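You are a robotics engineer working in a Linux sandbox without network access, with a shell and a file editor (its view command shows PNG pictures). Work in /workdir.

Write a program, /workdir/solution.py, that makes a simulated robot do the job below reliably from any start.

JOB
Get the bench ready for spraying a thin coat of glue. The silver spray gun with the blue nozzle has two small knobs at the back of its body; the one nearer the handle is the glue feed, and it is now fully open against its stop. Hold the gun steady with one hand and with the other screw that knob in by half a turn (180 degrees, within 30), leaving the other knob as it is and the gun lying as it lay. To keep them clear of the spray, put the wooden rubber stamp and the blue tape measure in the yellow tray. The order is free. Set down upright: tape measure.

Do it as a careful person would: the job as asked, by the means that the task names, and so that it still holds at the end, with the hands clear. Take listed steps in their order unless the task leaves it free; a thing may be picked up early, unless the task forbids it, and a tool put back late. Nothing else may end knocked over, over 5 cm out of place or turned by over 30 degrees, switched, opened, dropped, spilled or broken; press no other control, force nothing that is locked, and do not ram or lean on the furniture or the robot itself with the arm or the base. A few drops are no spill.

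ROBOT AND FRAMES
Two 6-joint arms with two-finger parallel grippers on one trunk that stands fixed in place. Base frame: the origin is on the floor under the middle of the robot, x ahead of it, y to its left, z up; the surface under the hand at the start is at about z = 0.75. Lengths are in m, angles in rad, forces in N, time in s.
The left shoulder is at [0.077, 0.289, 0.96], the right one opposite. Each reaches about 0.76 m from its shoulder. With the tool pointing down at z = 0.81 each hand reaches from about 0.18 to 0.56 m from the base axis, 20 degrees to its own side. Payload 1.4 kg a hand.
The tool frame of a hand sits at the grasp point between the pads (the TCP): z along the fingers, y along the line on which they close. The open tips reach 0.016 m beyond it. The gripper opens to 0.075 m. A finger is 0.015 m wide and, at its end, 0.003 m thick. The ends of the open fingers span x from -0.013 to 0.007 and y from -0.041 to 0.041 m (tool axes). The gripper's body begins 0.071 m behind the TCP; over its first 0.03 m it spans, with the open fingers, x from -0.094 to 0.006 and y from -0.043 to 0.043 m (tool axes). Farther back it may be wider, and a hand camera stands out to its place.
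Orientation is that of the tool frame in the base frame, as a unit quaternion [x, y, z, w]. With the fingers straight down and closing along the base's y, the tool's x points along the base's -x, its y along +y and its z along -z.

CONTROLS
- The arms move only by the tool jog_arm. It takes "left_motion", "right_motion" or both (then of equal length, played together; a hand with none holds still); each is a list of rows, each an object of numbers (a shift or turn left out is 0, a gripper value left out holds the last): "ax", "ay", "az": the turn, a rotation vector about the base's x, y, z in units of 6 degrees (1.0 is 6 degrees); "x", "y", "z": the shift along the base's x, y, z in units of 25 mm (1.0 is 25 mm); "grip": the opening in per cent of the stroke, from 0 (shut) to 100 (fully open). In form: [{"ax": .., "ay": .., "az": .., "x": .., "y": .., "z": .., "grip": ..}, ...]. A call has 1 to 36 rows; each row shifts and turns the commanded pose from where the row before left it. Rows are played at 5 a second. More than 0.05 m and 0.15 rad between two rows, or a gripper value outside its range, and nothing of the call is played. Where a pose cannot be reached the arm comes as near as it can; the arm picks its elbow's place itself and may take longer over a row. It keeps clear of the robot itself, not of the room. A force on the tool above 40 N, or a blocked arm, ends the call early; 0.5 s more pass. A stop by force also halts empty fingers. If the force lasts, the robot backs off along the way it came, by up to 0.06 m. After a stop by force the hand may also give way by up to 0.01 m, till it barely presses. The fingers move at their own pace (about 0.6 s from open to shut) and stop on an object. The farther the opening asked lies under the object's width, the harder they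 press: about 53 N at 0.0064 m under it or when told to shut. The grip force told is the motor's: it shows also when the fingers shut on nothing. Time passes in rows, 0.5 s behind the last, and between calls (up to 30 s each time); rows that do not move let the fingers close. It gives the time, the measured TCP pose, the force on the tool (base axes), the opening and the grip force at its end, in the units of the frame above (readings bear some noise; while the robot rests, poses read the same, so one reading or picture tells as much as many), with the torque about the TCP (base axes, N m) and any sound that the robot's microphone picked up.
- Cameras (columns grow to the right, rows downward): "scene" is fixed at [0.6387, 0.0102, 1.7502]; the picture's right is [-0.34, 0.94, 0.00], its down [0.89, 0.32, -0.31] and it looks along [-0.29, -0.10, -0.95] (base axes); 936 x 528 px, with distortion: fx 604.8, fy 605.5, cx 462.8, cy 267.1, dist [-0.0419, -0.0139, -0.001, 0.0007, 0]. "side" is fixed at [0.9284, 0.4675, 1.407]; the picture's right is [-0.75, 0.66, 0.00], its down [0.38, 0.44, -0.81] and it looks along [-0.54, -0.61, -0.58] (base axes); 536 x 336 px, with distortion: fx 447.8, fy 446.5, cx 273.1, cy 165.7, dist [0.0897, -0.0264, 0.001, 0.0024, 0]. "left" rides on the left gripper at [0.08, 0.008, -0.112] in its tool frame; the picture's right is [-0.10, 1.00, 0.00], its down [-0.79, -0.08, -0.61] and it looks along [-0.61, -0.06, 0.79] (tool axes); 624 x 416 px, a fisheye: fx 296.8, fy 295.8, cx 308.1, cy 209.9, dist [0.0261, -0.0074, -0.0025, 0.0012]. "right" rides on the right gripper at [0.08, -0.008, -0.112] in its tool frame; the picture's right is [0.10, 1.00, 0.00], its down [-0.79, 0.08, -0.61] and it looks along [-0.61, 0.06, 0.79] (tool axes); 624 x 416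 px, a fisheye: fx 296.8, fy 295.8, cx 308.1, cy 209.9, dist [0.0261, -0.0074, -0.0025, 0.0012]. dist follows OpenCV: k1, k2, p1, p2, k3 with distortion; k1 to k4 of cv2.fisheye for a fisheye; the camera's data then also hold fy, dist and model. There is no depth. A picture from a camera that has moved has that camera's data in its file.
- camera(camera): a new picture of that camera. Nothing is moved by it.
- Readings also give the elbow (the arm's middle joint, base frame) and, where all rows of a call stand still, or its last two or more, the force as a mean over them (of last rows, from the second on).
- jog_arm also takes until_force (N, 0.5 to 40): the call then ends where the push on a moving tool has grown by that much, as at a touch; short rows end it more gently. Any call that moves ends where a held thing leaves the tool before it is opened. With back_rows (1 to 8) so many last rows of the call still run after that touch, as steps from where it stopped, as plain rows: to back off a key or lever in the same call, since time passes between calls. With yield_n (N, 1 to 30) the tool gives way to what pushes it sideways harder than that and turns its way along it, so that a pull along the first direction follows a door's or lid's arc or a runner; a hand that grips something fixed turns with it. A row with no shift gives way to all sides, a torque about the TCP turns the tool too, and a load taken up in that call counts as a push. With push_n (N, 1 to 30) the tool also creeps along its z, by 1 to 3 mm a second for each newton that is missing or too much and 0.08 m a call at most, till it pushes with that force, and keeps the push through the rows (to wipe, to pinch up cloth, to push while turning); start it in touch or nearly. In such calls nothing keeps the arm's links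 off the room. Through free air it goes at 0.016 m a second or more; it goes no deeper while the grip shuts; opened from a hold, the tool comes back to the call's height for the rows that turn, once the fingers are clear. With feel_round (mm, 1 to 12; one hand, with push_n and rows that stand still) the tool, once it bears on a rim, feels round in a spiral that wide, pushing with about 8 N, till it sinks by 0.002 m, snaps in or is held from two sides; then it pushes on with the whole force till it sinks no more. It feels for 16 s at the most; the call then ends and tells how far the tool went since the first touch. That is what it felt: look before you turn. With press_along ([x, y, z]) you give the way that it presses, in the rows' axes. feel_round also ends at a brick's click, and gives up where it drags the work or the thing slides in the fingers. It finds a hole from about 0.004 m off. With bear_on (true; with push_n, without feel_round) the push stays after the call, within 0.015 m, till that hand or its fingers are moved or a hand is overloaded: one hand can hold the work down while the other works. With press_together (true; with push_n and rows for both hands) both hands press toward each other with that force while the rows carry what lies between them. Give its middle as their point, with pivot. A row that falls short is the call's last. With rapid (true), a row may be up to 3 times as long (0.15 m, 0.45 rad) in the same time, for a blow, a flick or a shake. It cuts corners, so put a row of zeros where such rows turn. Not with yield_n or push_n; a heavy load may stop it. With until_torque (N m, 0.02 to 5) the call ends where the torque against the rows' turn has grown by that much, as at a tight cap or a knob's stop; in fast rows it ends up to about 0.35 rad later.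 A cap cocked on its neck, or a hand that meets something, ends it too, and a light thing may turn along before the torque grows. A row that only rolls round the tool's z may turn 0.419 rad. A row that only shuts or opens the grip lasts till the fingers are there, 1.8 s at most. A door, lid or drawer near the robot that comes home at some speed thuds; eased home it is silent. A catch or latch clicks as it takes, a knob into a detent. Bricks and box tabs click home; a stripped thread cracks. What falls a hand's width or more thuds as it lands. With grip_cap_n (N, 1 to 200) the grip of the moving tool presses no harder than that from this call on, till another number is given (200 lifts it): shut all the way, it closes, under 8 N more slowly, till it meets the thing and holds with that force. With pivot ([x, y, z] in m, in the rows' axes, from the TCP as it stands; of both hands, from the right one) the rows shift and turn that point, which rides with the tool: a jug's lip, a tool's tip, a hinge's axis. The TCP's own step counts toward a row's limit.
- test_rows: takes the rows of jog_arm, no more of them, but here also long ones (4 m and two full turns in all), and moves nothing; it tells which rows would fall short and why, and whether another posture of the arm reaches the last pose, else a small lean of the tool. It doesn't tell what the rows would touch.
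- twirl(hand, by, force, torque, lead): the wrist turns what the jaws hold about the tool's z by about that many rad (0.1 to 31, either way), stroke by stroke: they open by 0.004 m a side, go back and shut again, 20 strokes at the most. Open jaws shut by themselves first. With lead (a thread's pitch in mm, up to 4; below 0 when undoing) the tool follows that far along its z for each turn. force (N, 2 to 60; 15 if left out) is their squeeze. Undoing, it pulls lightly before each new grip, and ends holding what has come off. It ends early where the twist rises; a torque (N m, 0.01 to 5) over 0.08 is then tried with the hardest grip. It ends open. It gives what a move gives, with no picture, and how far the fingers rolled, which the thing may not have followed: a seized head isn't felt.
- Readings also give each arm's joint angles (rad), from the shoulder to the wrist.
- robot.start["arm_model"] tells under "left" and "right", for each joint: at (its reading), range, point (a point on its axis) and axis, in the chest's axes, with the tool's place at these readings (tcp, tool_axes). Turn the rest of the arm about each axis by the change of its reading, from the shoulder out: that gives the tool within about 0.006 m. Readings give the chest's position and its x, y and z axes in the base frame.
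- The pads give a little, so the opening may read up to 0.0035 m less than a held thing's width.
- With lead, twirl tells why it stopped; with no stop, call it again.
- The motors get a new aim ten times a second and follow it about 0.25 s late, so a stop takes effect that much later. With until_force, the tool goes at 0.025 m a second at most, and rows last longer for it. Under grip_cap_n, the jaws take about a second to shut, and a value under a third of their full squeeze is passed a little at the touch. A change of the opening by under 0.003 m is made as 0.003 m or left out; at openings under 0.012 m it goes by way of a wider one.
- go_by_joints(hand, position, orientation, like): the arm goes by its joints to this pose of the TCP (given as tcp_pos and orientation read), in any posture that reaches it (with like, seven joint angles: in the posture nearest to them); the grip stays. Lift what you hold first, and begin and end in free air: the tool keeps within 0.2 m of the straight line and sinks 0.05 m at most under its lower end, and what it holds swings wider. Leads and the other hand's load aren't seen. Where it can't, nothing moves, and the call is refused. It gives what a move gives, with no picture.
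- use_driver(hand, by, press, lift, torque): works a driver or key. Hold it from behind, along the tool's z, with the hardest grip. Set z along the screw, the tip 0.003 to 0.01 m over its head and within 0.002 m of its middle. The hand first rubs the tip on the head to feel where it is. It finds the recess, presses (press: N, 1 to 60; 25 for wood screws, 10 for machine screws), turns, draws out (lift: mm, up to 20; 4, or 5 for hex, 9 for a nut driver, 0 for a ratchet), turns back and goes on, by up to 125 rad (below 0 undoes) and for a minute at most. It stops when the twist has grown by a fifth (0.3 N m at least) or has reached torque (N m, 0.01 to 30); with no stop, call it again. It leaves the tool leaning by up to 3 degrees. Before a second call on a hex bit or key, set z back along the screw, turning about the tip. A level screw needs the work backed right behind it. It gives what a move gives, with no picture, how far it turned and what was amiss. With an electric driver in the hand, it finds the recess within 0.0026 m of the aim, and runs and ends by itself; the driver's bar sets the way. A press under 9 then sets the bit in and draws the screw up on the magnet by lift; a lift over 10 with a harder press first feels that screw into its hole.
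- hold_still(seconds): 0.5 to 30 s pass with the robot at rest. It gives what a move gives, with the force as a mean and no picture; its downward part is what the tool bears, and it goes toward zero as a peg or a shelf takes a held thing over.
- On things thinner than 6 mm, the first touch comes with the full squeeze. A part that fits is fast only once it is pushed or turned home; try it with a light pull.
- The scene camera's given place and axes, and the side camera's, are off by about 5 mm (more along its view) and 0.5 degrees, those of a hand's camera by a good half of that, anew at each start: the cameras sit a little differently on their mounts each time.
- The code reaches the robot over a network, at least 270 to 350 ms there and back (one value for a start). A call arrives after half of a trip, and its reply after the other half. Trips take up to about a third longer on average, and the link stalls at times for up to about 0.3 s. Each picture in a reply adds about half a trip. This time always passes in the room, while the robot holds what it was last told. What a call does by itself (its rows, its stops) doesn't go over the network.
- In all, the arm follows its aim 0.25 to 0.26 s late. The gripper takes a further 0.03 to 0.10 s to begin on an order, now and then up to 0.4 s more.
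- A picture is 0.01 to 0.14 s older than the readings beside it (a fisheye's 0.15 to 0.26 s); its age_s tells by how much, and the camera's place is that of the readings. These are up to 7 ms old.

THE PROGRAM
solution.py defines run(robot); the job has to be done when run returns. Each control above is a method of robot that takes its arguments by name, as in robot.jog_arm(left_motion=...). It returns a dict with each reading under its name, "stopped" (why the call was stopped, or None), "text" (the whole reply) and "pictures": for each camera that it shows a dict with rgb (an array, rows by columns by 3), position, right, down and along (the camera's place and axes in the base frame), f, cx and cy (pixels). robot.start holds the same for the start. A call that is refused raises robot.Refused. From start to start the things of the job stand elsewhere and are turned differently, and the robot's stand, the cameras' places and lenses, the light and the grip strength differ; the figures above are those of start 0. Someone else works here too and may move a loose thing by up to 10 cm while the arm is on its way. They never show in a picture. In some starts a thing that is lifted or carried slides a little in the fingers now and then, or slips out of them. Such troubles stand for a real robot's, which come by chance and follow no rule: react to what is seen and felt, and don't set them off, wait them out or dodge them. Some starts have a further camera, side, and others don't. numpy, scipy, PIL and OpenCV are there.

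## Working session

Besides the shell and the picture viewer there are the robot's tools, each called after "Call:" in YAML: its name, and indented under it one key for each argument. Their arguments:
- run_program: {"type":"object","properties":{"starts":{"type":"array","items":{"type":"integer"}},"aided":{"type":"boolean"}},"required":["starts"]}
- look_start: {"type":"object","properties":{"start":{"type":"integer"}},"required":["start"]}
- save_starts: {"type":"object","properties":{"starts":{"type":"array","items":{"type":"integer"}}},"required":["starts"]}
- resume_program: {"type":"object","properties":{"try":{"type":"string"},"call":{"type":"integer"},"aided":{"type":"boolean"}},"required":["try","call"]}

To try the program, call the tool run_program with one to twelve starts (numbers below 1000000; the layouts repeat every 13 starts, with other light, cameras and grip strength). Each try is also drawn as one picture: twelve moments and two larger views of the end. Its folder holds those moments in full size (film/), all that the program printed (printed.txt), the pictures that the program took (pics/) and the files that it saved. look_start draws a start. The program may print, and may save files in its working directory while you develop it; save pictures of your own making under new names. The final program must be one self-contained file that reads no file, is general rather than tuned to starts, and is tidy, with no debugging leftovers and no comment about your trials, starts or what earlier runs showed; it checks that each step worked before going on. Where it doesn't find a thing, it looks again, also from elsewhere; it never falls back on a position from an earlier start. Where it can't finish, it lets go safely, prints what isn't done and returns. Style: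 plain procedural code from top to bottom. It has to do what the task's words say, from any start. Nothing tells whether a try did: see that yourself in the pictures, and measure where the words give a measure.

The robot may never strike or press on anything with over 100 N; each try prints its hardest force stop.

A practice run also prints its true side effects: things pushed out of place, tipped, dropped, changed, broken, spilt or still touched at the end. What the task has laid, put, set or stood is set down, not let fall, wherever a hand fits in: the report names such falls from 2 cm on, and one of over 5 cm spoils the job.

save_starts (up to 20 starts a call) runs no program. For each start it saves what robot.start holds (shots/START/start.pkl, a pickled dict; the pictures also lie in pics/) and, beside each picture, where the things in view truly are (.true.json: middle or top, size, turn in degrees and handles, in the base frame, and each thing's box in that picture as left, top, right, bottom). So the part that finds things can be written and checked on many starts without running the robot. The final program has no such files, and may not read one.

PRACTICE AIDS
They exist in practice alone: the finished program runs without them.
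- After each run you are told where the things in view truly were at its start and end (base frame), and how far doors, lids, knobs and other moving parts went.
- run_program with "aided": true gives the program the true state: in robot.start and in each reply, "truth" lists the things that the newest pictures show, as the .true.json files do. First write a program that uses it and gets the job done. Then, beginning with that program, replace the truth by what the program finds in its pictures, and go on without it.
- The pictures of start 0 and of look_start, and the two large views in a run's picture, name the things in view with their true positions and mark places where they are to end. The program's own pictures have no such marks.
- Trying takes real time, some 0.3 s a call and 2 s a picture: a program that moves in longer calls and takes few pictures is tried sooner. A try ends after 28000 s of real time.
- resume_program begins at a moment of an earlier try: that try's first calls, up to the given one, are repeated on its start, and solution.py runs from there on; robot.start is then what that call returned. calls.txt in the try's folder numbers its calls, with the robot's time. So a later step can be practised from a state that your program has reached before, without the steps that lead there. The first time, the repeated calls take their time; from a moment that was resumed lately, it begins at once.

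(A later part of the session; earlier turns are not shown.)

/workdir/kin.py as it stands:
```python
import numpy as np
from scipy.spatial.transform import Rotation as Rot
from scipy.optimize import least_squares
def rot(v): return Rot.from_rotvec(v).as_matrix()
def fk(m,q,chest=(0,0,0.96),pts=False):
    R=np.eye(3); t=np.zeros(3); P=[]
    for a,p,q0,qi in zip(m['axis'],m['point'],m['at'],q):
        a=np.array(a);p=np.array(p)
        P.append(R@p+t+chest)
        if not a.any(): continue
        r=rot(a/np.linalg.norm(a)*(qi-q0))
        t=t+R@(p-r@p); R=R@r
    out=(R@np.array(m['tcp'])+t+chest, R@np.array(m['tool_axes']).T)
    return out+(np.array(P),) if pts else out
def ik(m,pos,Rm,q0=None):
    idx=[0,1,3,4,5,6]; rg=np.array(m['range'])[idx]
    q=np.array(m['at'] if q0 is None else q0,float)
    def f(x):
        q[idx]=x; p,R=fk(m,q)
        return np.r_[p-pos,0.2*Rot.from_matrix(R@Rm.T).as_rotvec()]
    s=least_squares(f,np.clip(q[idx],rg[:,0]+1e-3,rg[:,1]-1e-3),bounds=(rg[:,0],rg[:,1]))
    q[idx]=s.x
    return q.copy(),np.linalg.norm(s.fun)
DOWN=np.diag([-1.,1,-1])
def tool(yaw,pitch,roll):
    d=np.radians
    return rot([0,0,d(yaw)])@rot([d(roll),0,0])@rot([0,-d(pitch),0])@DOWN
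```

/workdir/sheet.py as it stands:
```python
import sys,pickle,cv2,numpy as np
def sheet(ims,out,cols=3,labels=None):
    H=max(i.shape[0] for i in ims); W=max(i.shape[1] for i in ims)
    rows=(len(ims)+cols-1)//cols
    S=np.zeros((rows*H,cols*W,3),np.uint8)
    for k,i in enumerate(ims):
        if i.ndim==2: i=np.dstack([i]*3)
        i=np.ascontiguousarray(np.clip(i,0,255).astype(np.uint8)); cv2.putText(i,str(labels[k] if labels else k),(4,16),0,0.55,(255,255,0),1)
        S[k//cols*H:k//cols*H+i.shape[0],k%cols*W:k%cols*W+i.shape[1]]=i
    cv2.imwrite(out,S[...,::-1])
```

View /workdir/v/a.png

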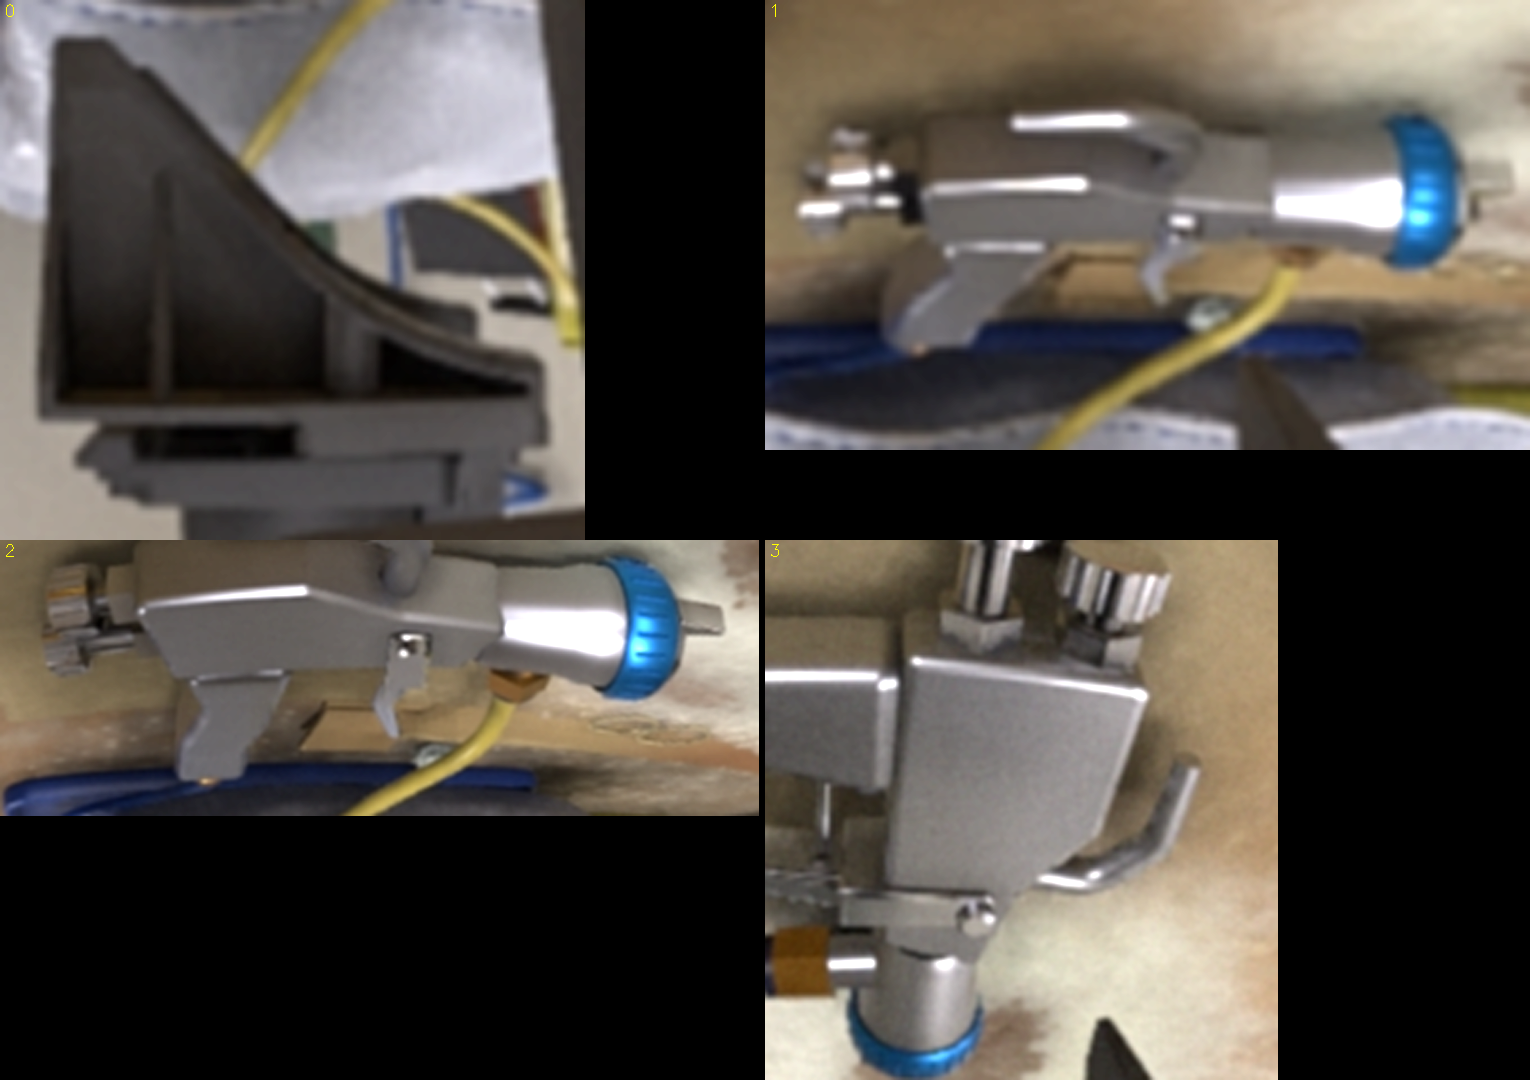

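```bash
cd /workdir; cat > solution.py <<'E'
import numpy as np, pickle
from scipy.spatial.transform import Rotation as Rot
def rot(v): return Rot.from_rotvec(v).as_matrix()
DOWN=np.diag([-1.,1,-1])
def tool(yaw,pitch,roll):
    d=np.radians
    return rot([0,0,d(yaw)])@rot([d(roll),0,0])@rot([0,-d(pitch),0])@DOWN
def run(robot):
    st=robot.start; log=[]; last=[st]; mv=[]
    cmd={h:[np.array(st[h+'_tcp_pos']),Rot.from_quat(st[h+'_orientation']).as_matrix()] for h in ('left','right')}
    def move(h,p,R,grip=None,n=None,**kw):
        p=np.array(p,float); d=p-cmd[h][0]; w=Rot.from_matrix(R@cmd[h][1].T).as_rotvec()
        n=n or int(max(1,np.ceil(np.linalg.norm(d)/0.025),np.ceil(np.linalg.norm(w)/0.12)))
        row=dict(zip(('x','y','z','ax','ay','az'),map(float,np.r_[d/n/0.025,np.degrees(w)/n/6])))
        if grip is not None: row['grip']=grip
        r=robot.jog_arm(**{h+'_motion':[row]*n},**kw); cmd[h]=[p,R]; last[0]=r
        mv.append((h,p,R,n,r))
        for k in r:
            if 'reach' in k or 'clear' in k or 'short' in k: print(k,r[k])
        return r
    def pic(*cs):
        for c in cs:
            r=robot.camera(camera=c); log.append((c,r,last[0]))
    rng=np.random.default_rng(0)
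    move('left',[0.33,0.25,0.95],tool(0,0,0))
    move('right',[0.42,-0.16,0.92],tool(21,20,0))
    P=np.array([0.515,-0.115,0.815]); R=tool(21,28,0)
    move('right',P,R,35); pic('right')
    for ax in range(3):
        for s in [1]*3+[-1]*6+[1]*6+[-1]*3:
            P=P+np.eye(3)[ax]*0.004*s; move('right',P,R)
    for k in range(25):
        move('right',P+rng.normal(size=3)*0.006,rot(rng.normal(size=3)*0.03)@R,n=[1,1,4][k%3])
    for k in range(3): move('right',*cmd['right'])
    for k in range(3): move('right',*cmd['right'],35+5*k)
    for r in (-25,0,25,40,0,-25):
        move('right',P,tool(21,28,r),35); pic('right')
    move('right',P+[-0.04,-0.015,0.03],tool(21,28,0),35); pic('right')
    move('right',P+[-0.04,-0.015,-0.01],tool(21,28,0),35); pic('right')
    move('right',P+[-0.04,-0.1,0.07],tool(21,20,0),35)
    move('left',[0.45,0.1,0.92],tool(21,15,-45)); pic('left')
    move('left',[0.53,0.02,0.85],tool(21,15,-45),30); pic('left')
    P=np.array([0.55,-0.02,0.81]); R=tool(21,15,-45)
    move('left',P,R); pic('left')
    for k in range(15):
        move('left',P+[0,0,0.01]+rng.normal(size=3)*0.006,rot(rng.normal(size=3)*0.03)@R,n=[1,1,4][k%3])
    pic('left')
    pickle.dump((st['arm_model'],mv,log),open('log.pkl','wb'))
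E
```

```text
(no output)
```

Call:
run_program:
  starts: [3,7]

```text
start 3: the program ran to its end; ended at 151 s after 128 calls; force stops 0; side effects: none; picture: runs/005_start3/film.png
truly, at the start (base frame, m): glue spray gun middle [0.618, -0.128, 0.771], turned 21.0 degrees; glue flow knob middle [0.527, -0.111, 0.765], turned to 360.0 degrees (shut 0.0, open 360.0); check stamp middle [0.27, -0.102, 0.789], turned -1.0 degrees; pad tray top [0.314, 0.139, 0.754], turned -95.0 degrees; tape measure middle [0.457, 0.086, 0.783], turned -99.0 degrees; heel pad tray middle [0.314, 0.139, 0.77], turned -95.0 degrees; blue air hose middle [0.591, -0.649, 0.797]; blue crate lid middle [0.658, -0.495, 0.757], turned -90.0 degrees; spray width knob middle [0.527, -0.088, 0.765], turned to 180.0 degrees (shut 0.0, open 180.0); woven sack of foam blanks middle [0.708, -0.491, 0.824], turned -89.0 degrees; yellow glue hose middle [0.769, -0.456, 0.901]
truly, at the end (base frame, m): glue spray gun middle [0.618, -0.128, 0.771], turned 21.0 degrees; glue flow knob middle [0.527, -0.111, 0.765], turned to 360.0 degrees (shut 0.0, open 360.0); check stamp middle [0.27, -0.102, 0.789], turned -1.0 degrees; pad tray top [0.314, 0.139, 0.754], turned -95.0 degrees; tape measure middle [0.457, 0.086, 0.783], turned -99.0 degrees; spray width knob middle [0.527, -0.088, 0.765], turned to 180.0 degrees (shut 0.0, open 180.0); spray gun trigger middle [0.624, -0.126, 0.771], turned to -0.0 degrees (shut 0.0, open 16.0); medium foam insole middle [0.696, 0.176, 0.755], turned -179.0 degrees; medium foam insole middle [0.7, 0.179, 0.758], turned -180.0 degrees; crumpled film scrap middle [0.718, -0.259, 0.755]; heel pad tray middle [0.314, 0.139, 0.77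], turned -95.0 degrees; rubber band middle [0.784, -0.178, 0.756], turned -75.0 degrees; rubber band middle [0.827, -0.181, 0.756], turned -75.0 degrees; blue crate lid middle [0.658, -0.495, 0.757], turned -90.0 degrees; woven sack of foam blanks middle [0.708, -0.491, 0.824], turned -89.0 degrees; yellow glue hose middle [0.769, -0.456, 0.901]
truly, parts that move: glue flow knob turns from 0 (shut) to 360 (open) degrees: 360 at the start, 360 to 360 on the way, 360 at the end; spray width knob turns from 0 (shut) to 180 (open) degrees: 180 at the start, 180 to 180 on the way, 180 at the end; spray gun trigger turns from 0 (shut) to 16 (open) degrees: -0 at the start, -0 to -0 on the way, -0 at the end

start 7: the program ran to its end; ended at 147 s after 128 calls; force stops 0; side effects: none; picture: runs/005_start7/film.png
truly, at the start (base frame, m): glue spray gun middle [0.618, -0.128, 0.771], turned 21.0 degrees; glue flow knob middle [0.527, -0.111, 0.765], turned to 360.0 degrees (shut 0.0, open 360.0); check stamp middle [0.307, -0.232, 0.789], turned -124.0 degrees; pad tray top [0.314, -0.051, 0.754], turned -145.0 degrees; tape measure middle [0.469, 0.133, 0.783], turned 50.0 degrees; heel pad tray middle [0.314, -0.051, 0.77], turned -145.0 degrees; spray width knob middle [0.527, -0.088, 0.765], turned to 180.0 degrees (shut 0.0, open 180.0); spray gun trigger middle [0.624, -0.126, 0.771], turned to -0.0 degrees (shut 0.0, open 16.0); crumpled film scrap middle [0.718, -0.259, 0.755]; blue crate lid middle [0.658, -0.495, 0.757], turned -90.0 degrees; woven sack of foam blanks middle [0.708, -0.491, 0.824], turned -89.0 degrees
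truly, at the end (base frame, m): glue spray gun middle [0.618, -0.128, 0.771], turned 21.0 degrees; glue flow knob middle [0.527, -0.111, 0.765], turned to 360.0 degrees (shut 0.0, open 360.0); check stamp middle [0.307, -0.232, 0.789], turned -124.0 degrees; pad tray top [0.314, -0.051, 0.754], turned -145.0 degrees; tape measure middle [0.469, 0.133, 0.783], turned 50.0 degrees; spray width knob middle [0.527, -0.088, 0.765], turned to 180.0 degrees (shut 0.0, open 180.0); spray gun trigger middle [0.624, -0.126, 0.771], turned to -0.0 degrees (shut 0.0, open 16.0); heel pad tray middle [0.314, -0.051, 0.77], turned -145.0 degrees; medium foam insole middle [0.696, 0.176, 0.755], turned -179.0 degrees; medium foam insole middle [0.7, 0.179, 0.758], turned -180.0 degrees; crumpled film scrap middle [0.718, -0.259, 0.755]; rubber band middle [0.784, -0.178, 0.756], turned -75.0 degrees; rubber band middle [0.827, -0.181, 0.756], turned -75.0 degrees; blue crate lid middle [0.658, -0.495, 0.757], turned -90.0 degrees; woven sack of foam blanks middle [0.708, -0.491, 0.824], turned -89.0 degrees; yellow glue hose middle [0.769, -0.456, 0.901]
truly, parts that move: glue flow knob turns from 0 (shut) to 360 (open) degrees: 360 at the start, 360 to 360 on the way, 360 at the end; spray width knob turns from 0 (shut) to 180 (open) degrees: 180 at the start, 180 to 180 on the way, 180 at the end; spray gun trigger turns from 0 (shut) to 16 (open) degrees: -0 at the start, -0 to -0 on the way, -0 at the end
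```

```bash
cd /workdir; python3 -c "import matplotlib; print(matplotlib.__version__)"; cat > an1.py <<'E'
from kin import *; import pickle,sys
np.set_printoptions(precision=1,suppress=True,linewidth=190,floatmode='fixed',formatter={'float':lambda x:'%5.1f'%x})
M,mv,log=pickle.load(open(sys.argv[1],'rb'))
idx=[0,1,3,4,5,6]; prev={}; E=[]
for k,(h,p,R,n,r) in enumerate(mv):
    qr=np.array(r[h+'_joint angles']); pr=np.array(r[h+'_tcp_pos']); Rr=Rot.from_quat(r[h+'_orientation']).as_matrix()
    pf,Rf=fk(M[h],qr); E.append(np.r_[(pf-pr)*1000,Rot.from_matrix(Rf@Rr.T).as_rotvec()*1000])
    qc,_=ik(M[h],p,R,qr); q,_=ik(M[h],pr,Rr,qr)
    if h in prev and eval(sys.argv[2]): print(k,h[0],n,'dcmd',(qc-prev[h][0])[idx]*1000,'dq',(q-prev[h][1])[idx]*1000,'lag',(qc-q)[idx]*1000)
    prev[h]=(qc,q)
E=np.array(E); print('fk err',E.mean(0),E.std(0),abs(E).max(0))
E
python3 an1.py runs/005_start3/log.pkl "(3<=k<21) or (39<=k<96)"
```

```text
3 r 1 dcmd [ -3.3  13.0 -22.9   9.9  -1.6  -2.9] dq [ -1.0  14.1 -23.5   3.2   0.6  -1.5] lag [  0.5  16.0 -14.1   5.4   2.8   0.6]
4 r 1 dcmd [ -3.3  13.2 -23.3  10.1  -1.5  -2.9] dq [ -1.4  14.6 -23.6   7.1   0.2   0.6] lag [ -1.4  14.6 -13.8   8.4   1.1  -2.9]
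5 r 1 dcmd [ -3.2  13.3 -23.7  10.4  -1.5  -2.8] dq [ -2.9  11.5 -24.1  10.7  -1.0  -2.7] lag [ -1.7  16.4 -13.5   8.2   0.6  -3.1]
6 r 1 dcmd [  3.2 -13.3  23.7 -10.4   1.5   2.8] dq [  2.8  -0.4   8.2  -1.7   1.6   0.4] lag [ -1.3   3.4   2.1  -0.6   0.5  -0.7]
7 r 1 dcmd [  3.3 -13.2  23.3 -10.1   1.5   2.9] dq [  1.8  -0.7  21.6  -6.1  -0.2   0.6] lag [  0.2  -9.1   3.8  -4.6   2.3   1.6]
8 r 1 dcmd [  3.3 -13.0  22.9  -9.9   1.6   2.9] dq [  1.0  -8.8  24.1  -6.8   0.9   1.2] lag [  2.5 -13.2   2.6  -7.7   2.9   3.4]
9 r 1 dcmd [  3.4 -12.8  22.6  -9.7   1.6   3.0] dq [  1.7 -14.7  22.5  -8.1  -1.6   0.1] lag [  4.2 -11.4   2.7  -9.2   6.1   6.3]
10 r 1 dcmd [  3.4 -12.7  22.2  -9.5   1.6   3.0] dq [  3.6  -5.7  17.5  -9.9   1.2   3.3] lag [  4.1 -18.4   7.4  -8.8   6.5   6.0]
11 r 1 dcmd [  3.5 -12.6  21.9  -9.3   1.6   3.1] dq [  2.5 -15.7  25.7 -12.3  -0.4   2.6] lag [  5.0 -15.3   3.5  -5.8   8.5   6.5]
12 r 1 dcmd [ -3.5  12.6 -21.9   9.3  -1.6  -3.1] dq [ -0.3   0.9  -2.4   1.6  -0.2  -0.3] lag [  1.9  -3.6 -15.9   1.9   7.0   3.8]
13 r 1 dcmd [ -3.4  12.7 -22.2   9.5  -1.6  -3.0] dq [ -2.8   0.1 -28.0   4.6  -0.0   0.1] lag [  1.3   9.1 -10.2   6.8   5.5   0.7]
14 r 1 dcmd [ -3.4  12.8 -22.6   9.7  -1.6  -3.0] dq [ -1.4   8.9 -23.5  10.3  -1.3   0.9] lag [ -0.7  13.0  -9.2   6.2   5.2  -3.3]
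15 r 1 dcmd [ -3.3  13.0 -22.9   9.9  -1.6  -2.9] dq [  0.1   7.4 -10.5   3.5   1.5  -2.3] lag [ -4.2  18.6 -21.7  12.6   2.1  -3.9]
16 r 1 dcmd [ -3.3  13.2 -23.3  10.1  -1.5  -2.9] dq [ -3.9  14.5 -26.1  11.8   0.5  -2.0] lag [ -3.6  17.2 -19.0  10.9   0.1  -4.8]
17 r 1 dcmd [ -3.2  13.3 -23.7  10.4  -1.5  -2.8] dq [ -2.9  13.4 -26.6  11.2  -1.0  -2.6] lag [ -3.9  17.1 -16.1  10.0  -0.4  -5.0]
18 r 1 dcmd [  3.2 -13.3  23.7 -10.4   1.5   2.8] dq [  0.5  -0.2   3.8   0.6   1.4   0.2] lag [ -1.2   4.0   3.8  -0.9  -0.3  -2.3]
19 r 1 dcmd [  3.3 -13.2  23.3 -10.1   1.5   2.9] dq [  2.0  -0.7  26.4  -7.2  -0.9   1.1] lag [  0.1  -8.5   0.7  -3.9   2.1  -0.5]
20 r 1 dcmd [  3.3 -13.0  22.9  -9.9   1.6   2.9] dq [  1.6  -4.3  19.0  -8.0   1.1  -0.3] lag [  1.8 -17.2   4.7  -5.8   2.6   2.7]
39 r 1 dcmd [ -0.0  -6.9  -5.6  12.5  -0.0  -0.0] dq [ -0.7  -0.1  -0.5   4.5  -1.1  -0.4] lag [ -0.9  -8.7  -2.9   3.9   0.5  -3.1]
40 r 1 dcmd [ -0.0  -6.7  -5.8  12.6  -0.0   0.0] dq [  0.3  -2.1   0.1  10.9   2.4   0.1] lag [ -1.2 -13.4  -8.8   5.5  -2.0  -3.2]
41 r 1 dcmd [ -0.0  -6.6  -6.1  12.6  -0.0  -0.0] dq [  0.6  -6.5  -3.3  14.1  -0.9  -0.8] lag [ -1.8 -13.5 -11.6   4.1  -1.1  -2.4]
42 r 1 dcmd [  0.0   6.6   6.1 -12.6   0.0   0.0] dq [ -0.0   1.3   0.0  -5.6   1.2   1.3] lag [ -1.8  -8.2  -5.5  -3.0  -2.2  -3.7]
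43 r 1 dcmd [  0.0   6.7   5.8 -12.6   0.0  -0.0] dq [ -1.4  -0.2   1.8 -10.5  -2.9  -1.1] lag [ -0.4  -1.2  -1.5  -5.0   0.7  -2.7]
44 r 1 dcmd [ -0.0   6.9   5.6 -12.5  -0.0   0.0] dq [  0.9   2.3  -2.6  -9.7   2.3  -0.1] lag [ -1.3   3.4   6.6  -7.8  -1.6  -2.5]
45 r 1 dcmd [ -0.0   7.1   5.3 -12.4  -0.0  -0.0] dq [ -0.6  -1.8   7.9 -14.9  -2.6  -0.4] lag [ -0.7  12.2   4.1  -5.2   1.0  -2.2]
46 r 1 dcmd [ -0.0   7.2   5.1 -12.3   0.0  -0.0] dq [ -0.4   3.8  10.8 -12.8  -0.6  -0.2] lag [ -0.3  15.6  -1.7  -4.7   1.6  -1.9]
47 r 1 dcmd [  0.0   7.4   4.8 -12.2   0.0  -0.0] dq [  0.6   5.5   5.4 -14.7   1.1   0.3] lag [ -0.9  17.5  -2.4  -2.2   0.5  -2.3]
48 r 1 dcmd [ -0.0  -7.4  -4.8  12.2  -0.0   0.0] dq [  1.2   0.1  -3.0   7.1   1.7   0.8] lag [ -2.2  10.0  -4.2   2.9  -1.2  -3.1]
49 r 1 dcmd [  0.0  -7.2  -5.1  12.3  -0.0   0.0] dq [ -0.6  -0.2   0.5  10.1  -0.3  -0.1] lag [ -1.5   3.0  -9.7   5.1  -0.9  -2.9]
50 r 1 dcmd [  0.0  -7.1  -5.3  12.4   0.0  -0.0] dq [  0.8  -1.5  -3.0  11.1   1.1   0.9] lag [ -2.3  -2.5 -12.1   6.4  -2.1  -3.8]
51 r 1 dcmd [ -0.0  -6.9  -5.6  12.5  -0.0  -0.0] dq [ -1.5   0.2  -8.3  16.1  -2.2  -0.5] lag [ -0.8  -9.6  -9.4   2.7   0.1  -3.3]
52 r 1 dcmd [ -0.0  -6.7  -5.8  12.6  -0.0  -0.0] dq [  1.5  -2.3  -3.7  10.7   1.4  -0.5] lag [ -2.3 -14.1 -11.5   4.5  -1.3  -2.8]
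53 r 1 dcmd [  0.0  -6.6  -6.1  12.6   0.0  -0.0] dq [ -0.7  -5.7  -6.2  11.9   0.2   1.3] lag [ -1.6 -14.9 -11.3   5.3  -1.4  -4.1]
54 r 1 dcmd [ -0.0   6.6   6.1 -12.6  -0.0   0.0] dq [  0.2   0.4   1.3  -4.1   0.4  -0.3] lag [ -1.8  -8.8  -6.5  -3.3  -1.9  -3.9]
55 r 1 dcmd [  0.0   6.7   5.8 -12.6   0.0  -0.0] dq [ -1.5   0.1   2.1 -12.7  -0.7  -1.8] lag [ -0.4  -2.2  -2.9  -3.2  -1.2  -2.1]
56 r 1 dcmd [ -0.0   6.9   5.6 -12.5  -0.0   0.0] dq [  0.5   1.8  -0.4  -9.9  -0.2   0.2] lag [ -0.9   3.0   3.1  -5.8  -1.0  -2.3]
57 r 1 dcmd [ -2.1 -16.2  16.9 -16.8  -3.4 -12.9] dq [ -0.3  -2.2  10.8 -12.2   0.5  -8.9] lag [ -2.7 -11.1   9.2 -10.4  -5.0  -6.2]
58 r 1 dcmd [ 22.3  55.3 -65.8  24.1  49.6   9.7] dq [ 15.6  33.4 -59.4  12.8  41.1   2.1] lag [  4.0  10.9   2.7   0.9   3.5   1.4]
59 r 4 dcmd [  0.1 -74.7 147.8 -76.6  -8.7  16.8] dq [  2.5 -50.5 148.6 -73.8  -2.0  10.9] lag [  1.5 -13.3   2.0  -1.9  -3.2   7.3]
60 r 1 dcmd [-21.7  30.7 -74.7  16.1 -69.9  -9.5] dq [-14.2   2.7 -75.1  16.8 -66.7  -4.1] lag [ -6.0  14.6   2.4  -2.6  -6.4   2.0]
61 r 1 dcmd [  8.8  29.6 -46.9  48.8  60.0 -18.1] dq [ -1.5  30.8 -33.9  42.5  42.5 -14.8] lag [  4.4  13.5 -10.6   3.8  11.1  -1.3]
62 r 4 dcmd [-12.3 -44.1  61.1 -14.7 -50.3   8.2] dq [ -5.6 -15.0  46.9  -5.8 -37.0   4.8] lag [ -2.3 -15.6   3.6  -5.2  -2.2   2.2]
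63 r 1 dcmd [ -8.1 -35.3  54.6 -70.3 -30.0 -31.8] dq [ -6.5 -35.6  47.4 -63.2 -26.1 -27.1] lag [ -3.9 -15.4  10.9 -12.3  -6.1  -2.5]
64 r 1 dcmd [  8.5 118.2 -225.9 203.3  17.3 -15.7] dq [  4.6  83.0 -198.9 176.4   6.0 -13.6] lag [  0.0  19.8 -16.1  14.6   5.3  -4.6]
65 r 4 dcmd [ 21.9 -10.5  25.7 -46.3  64.0  35.5] dq [ 18.9   1.9   5.5 -24.8  61.8  24.2] lag [  3.0   7.5   4.1  -6.8   7.4   6.7]
66 r 1 dcmd [ -6.0 -105.3 201.1 -149.6 -18.3  47.6] dq [ -2.3 -73.3 191.7 -139.5 -11.4  47.6] lag [ -0.7 -24.5  13.5 -17.0   0.5   6.7]
67 r 1 dcmd [-19.2  27.2 -100.7 128.5  -1.4 -34.8] dq [-17.8  -4.1 -75.2 105.8  -1.6 -24.5] lag [ -2.1   6.8 -12.0   5.7   0.8  -3.5]
68 r 4 dcmd [ 35.9  81.4 -116.4  46.8  48.1 -16.1] dq [ 30.2  73.5 -113.2  40.7  36.8 -16.3] lag [  3.7  14.7 -15.2  11.9  12.1  -3.4]
69 r 1 dcmd [-26.8 -62.5  88.1 -56.4 -30.7 -23.6] dq [-16.3 -26.3  65.1 -32.1 -12.2 -19.2] lag [ -6.9 -21.5   7.7 -12.5  -6.4  -7.8]
70 r 1 dcmd [ 33.7  20.8   5.4 -23.0  24.8  94.0] dq [ 25.2   2.6   7.6 -28.9  15.7  80.7] lag [  1.6  -3.3   5.5  -6.6   2.7   5.5]
71 r 4 dcmd [-35.7 -63.0 111.1 -82.2 -100.0 -81.1] dq [-31.6 -54.4 115.3 -83.6 -89.2 -73.0] lag [ -2.4 -11.9   1.4  -5.2  -8.1  -2.6]
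72 r 1 dcmd [ 25.2  70.8 -114.4  94.1  61.3  17.8] dq [ 17.6  42.2 -102.3  78.7  47.7  10.7] lag [  5.2  16.7 -10.7  10.1   5.5   4.6]
73 r 1 dcmd [-22.6  10.7   1.0   2.2   4.4 -26.1] dq [-16.4  10.2   0.6  -0.9   0.9 -22.6] lag [ -1.0  17.2 -10.3  13.2   9.0   1.1]
74 r 4 dcmd [  0.3 -57.6  54.1 -31.9  13.9   4.7] dq [ -1.0 -22.4  32.7  -5.6  14.0   2.1] lag [  0.3 -18.0  11.2 -13.0   8.8   3.7]
75 r 1 dcmd [ 13.0 -11.1  56.7 -42.8 -28.3  44.1] dq [  8.5 -14.3  65.9 -50.6 -16.8  44.1] lag [  4.7 -14.7   2.0  -5.2  -2.7   3.8]
76 r 1 dcmd [-41.6  40.7 -130.2 109.0 -57.0 -49.8] dq [-33.5   8.3 -114.3  93.4 -56.0 -43.2] lag [ -3.4  17.8 -13.9  10.4  -3.7  -2.9]
77 r 4 dcmd [ 49.7  26.5 -10.1 -18.9 112.4  62.9] dq [ 43.5  28.8 -12.0  -3.5 101.2  54.7] lag [  2.8  15.4 -12.0  -4.9   7.5   5.2]
78 r 1 dcmd [  1.9 -61.2 135.0 -104.5 -13.9 -26.4] dq [  0.9 -24.2 114.9 -92.5 -10.1 -17.7] lag [  3.9 -21.6   8.1 -16.9   3.7  -3.5]
79 r 1 dcmd [-30.0  67.5 -148.4 125.3 -101.7 -10.2] dq [-22.1  22.8 -126.6  96.1 -95.9  -7.2] lag [ -4.1  23.1 -13.7  12.3  -2.1  -6.5]
80 r 4 dcmd [ 25.4 -73.3 125.6 -74.4  47.9  30.1] dq [ 17.9 -31.7 101.9 -50.8  34.5  20.5] lag [  3.5 -18.5  10.0 -11.3  11.3   3.0]
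81 r 1 dcmd [-25.0  45.4 -10.2 -61.9   2.9 -53.6] dq [-16.2  10.0   2.0 -65.5   9.3 -41.7] lag [ -5.3  16.9  -2.2  -7.7   4.9  -8.9]
82 r 1 dcmd [ -0.0  -0.0   0.0  -0.0  -0.0  -0.0] dq [ -1.1   0.3   1.1  -6.1  -1.8  -1.0] lag [ -4.2  16.6  -3.4  -1.6   6.7  -7.9]
83 r 1 dcmd [  0.0   0.0   0.0   0.0   0.0   0.0] dq [ -0.3   1.3  -2.5   3.1  -0.5  -0.2] lag [ -3.9  15.4  -0.9  -4.7   7.3  -7.6]
84 r 1 dcmd [  0.0   0.0   0.0   0.0   0.0   0.0] dq [  0.0   0.2   0.1  -0.3  -0.0   0.0] lag [ -3.9  15.2  -1.0  -4.4   7.3  -7.6]
85 r 1 dcmd [  0.0  -0.0   0.0   0.0   0.0   0.0] dq [ -0.2  -0.1   0.2  -0.1  -0.1  -0.2] lag [ -3.7  15.3  -1.2  -4.3   7.4  -7.5]
86 r 1 dcmd [ -0.0   0.0  -0.0   0.0  -0.0   0.0] dq [  0.2   6.3  -0.2   1.2   4.8  -0.6] lag [ -3.9   9.0  -1.0  -5.5   2.5  -6.8]
87 r 1 dcmd [ -0.0  -0.0   0.0  -0.0   0.0   0.0] dq [ -0.3  -0.3  -0.6  -0.9  -0.3  -2.2] lag [ -3.6   9.3  -0.4  -4.6   2.8  -4.6]
88 r 4 dcmd [159.3  47.2 -77.5  79.9 463.4 -26.2] dq [152.7  39.4 -60.2  66.5 452.8 -27.5] lag [  3.0  17.2 -17.8   8.7  13.4  -3.3]
89 r 4 dcmd [-154.8 -57.4  36.9  -7.8 -456.3  64.4] dq [-149.5 -29.3  22.5   0.6 -436.3  53.8] lag [ -2.3 -10.9  -3.4   0.4  -6.6   7.3]
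90 r 4 dcmd [-155.8  43.8  -9.8 -24.1 -457.5  68.1] dq [-156.3  19.8  -3.3 -22.1 -462.6  64.7] lag [ -1.8  13.1  -9.8  -1.6  -1.5  10.7]
91 r 3 dcmd [-79.1  69.9 -24.5 -30.8 -265.6  56.1] dq [-78.9  69.3 -21.3 -24.8 -261.2  51.4] lag [ -2.0  13.7 -13.1  -7.6  -5.9  15.4]
92 r 6 dcmd [235.0 -113.7  34.3  54.9 723.1 -124.1] dq [230.4 -89.6  30.4  35.8 707.2 -106.7] lag [  2.5 -10.4  -9.2  11.5  10.1  -2.0]
93 r 4 dcmd [154.8  57.4 -36.9   7.8 456.3 -64.4] dq [155.4  29.5 -30.0  20.4 457.9 -61.4] lag [  2.0  17.4 -16.1  -1.1   8.5  -4.9]
94 r 4 dcmd [-151.7 -255.2 233.9  -6.9 -454.9  67.0] dq [-148.9 -224.1 214.1  -7.5 -446.4  52.5] lag [ -0.9 -13.7   3.7  -0.5  -0.0   9.6]
95 r 2 dcmd [  0.0  76.7  58.8 -135.5   0.0  -0.0] dq [ -1.0  46.5  59.5 -124.6   2.4   3.6] lag [  0.2  16.5   3.0 -11.3  -2.4   6.0]
fk err [  0.1   0.0   0.0   0.2  -0.1   0.1] [  0.3   0.3   0.4   1.1   1.3   1.1] [  0.7   0.7   0.9   3.2   3.7   2.8]Traceback (most recent call last):
  File "<string>", line 1, in <module>
    import matplotlib; print(matplotlib.__version__)
    ^^^^^^^^^^^^^^^^^
ModuleNotFoundError: No module named 'matplotlib'
```

```bash
cd /workdir; python3 -c "
from sheet import *; from geo import *
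ims=[]
for f,ids in (('005_start3',[1,8,11]),('005_start7',[3,10,11])):
  M,mv,L=pickle.load(open(f'runs/{f}/log.pkl','rb'))
  for i in ids: ims.append(L[i][1]['pictures'][L[i][0]]['rgb'][:300]*1.3)
def bl(i):
    i=cv2.GaussianBlur(i.astype(np.float32),(0,0),0.8); return 160+np.log((i[...,2]+8)/(i[...,0]+8))*250
sheet(ims+[bl(i) for i in ims[:3]],'v/a.png',3)
"
```

```text
(no output)
```

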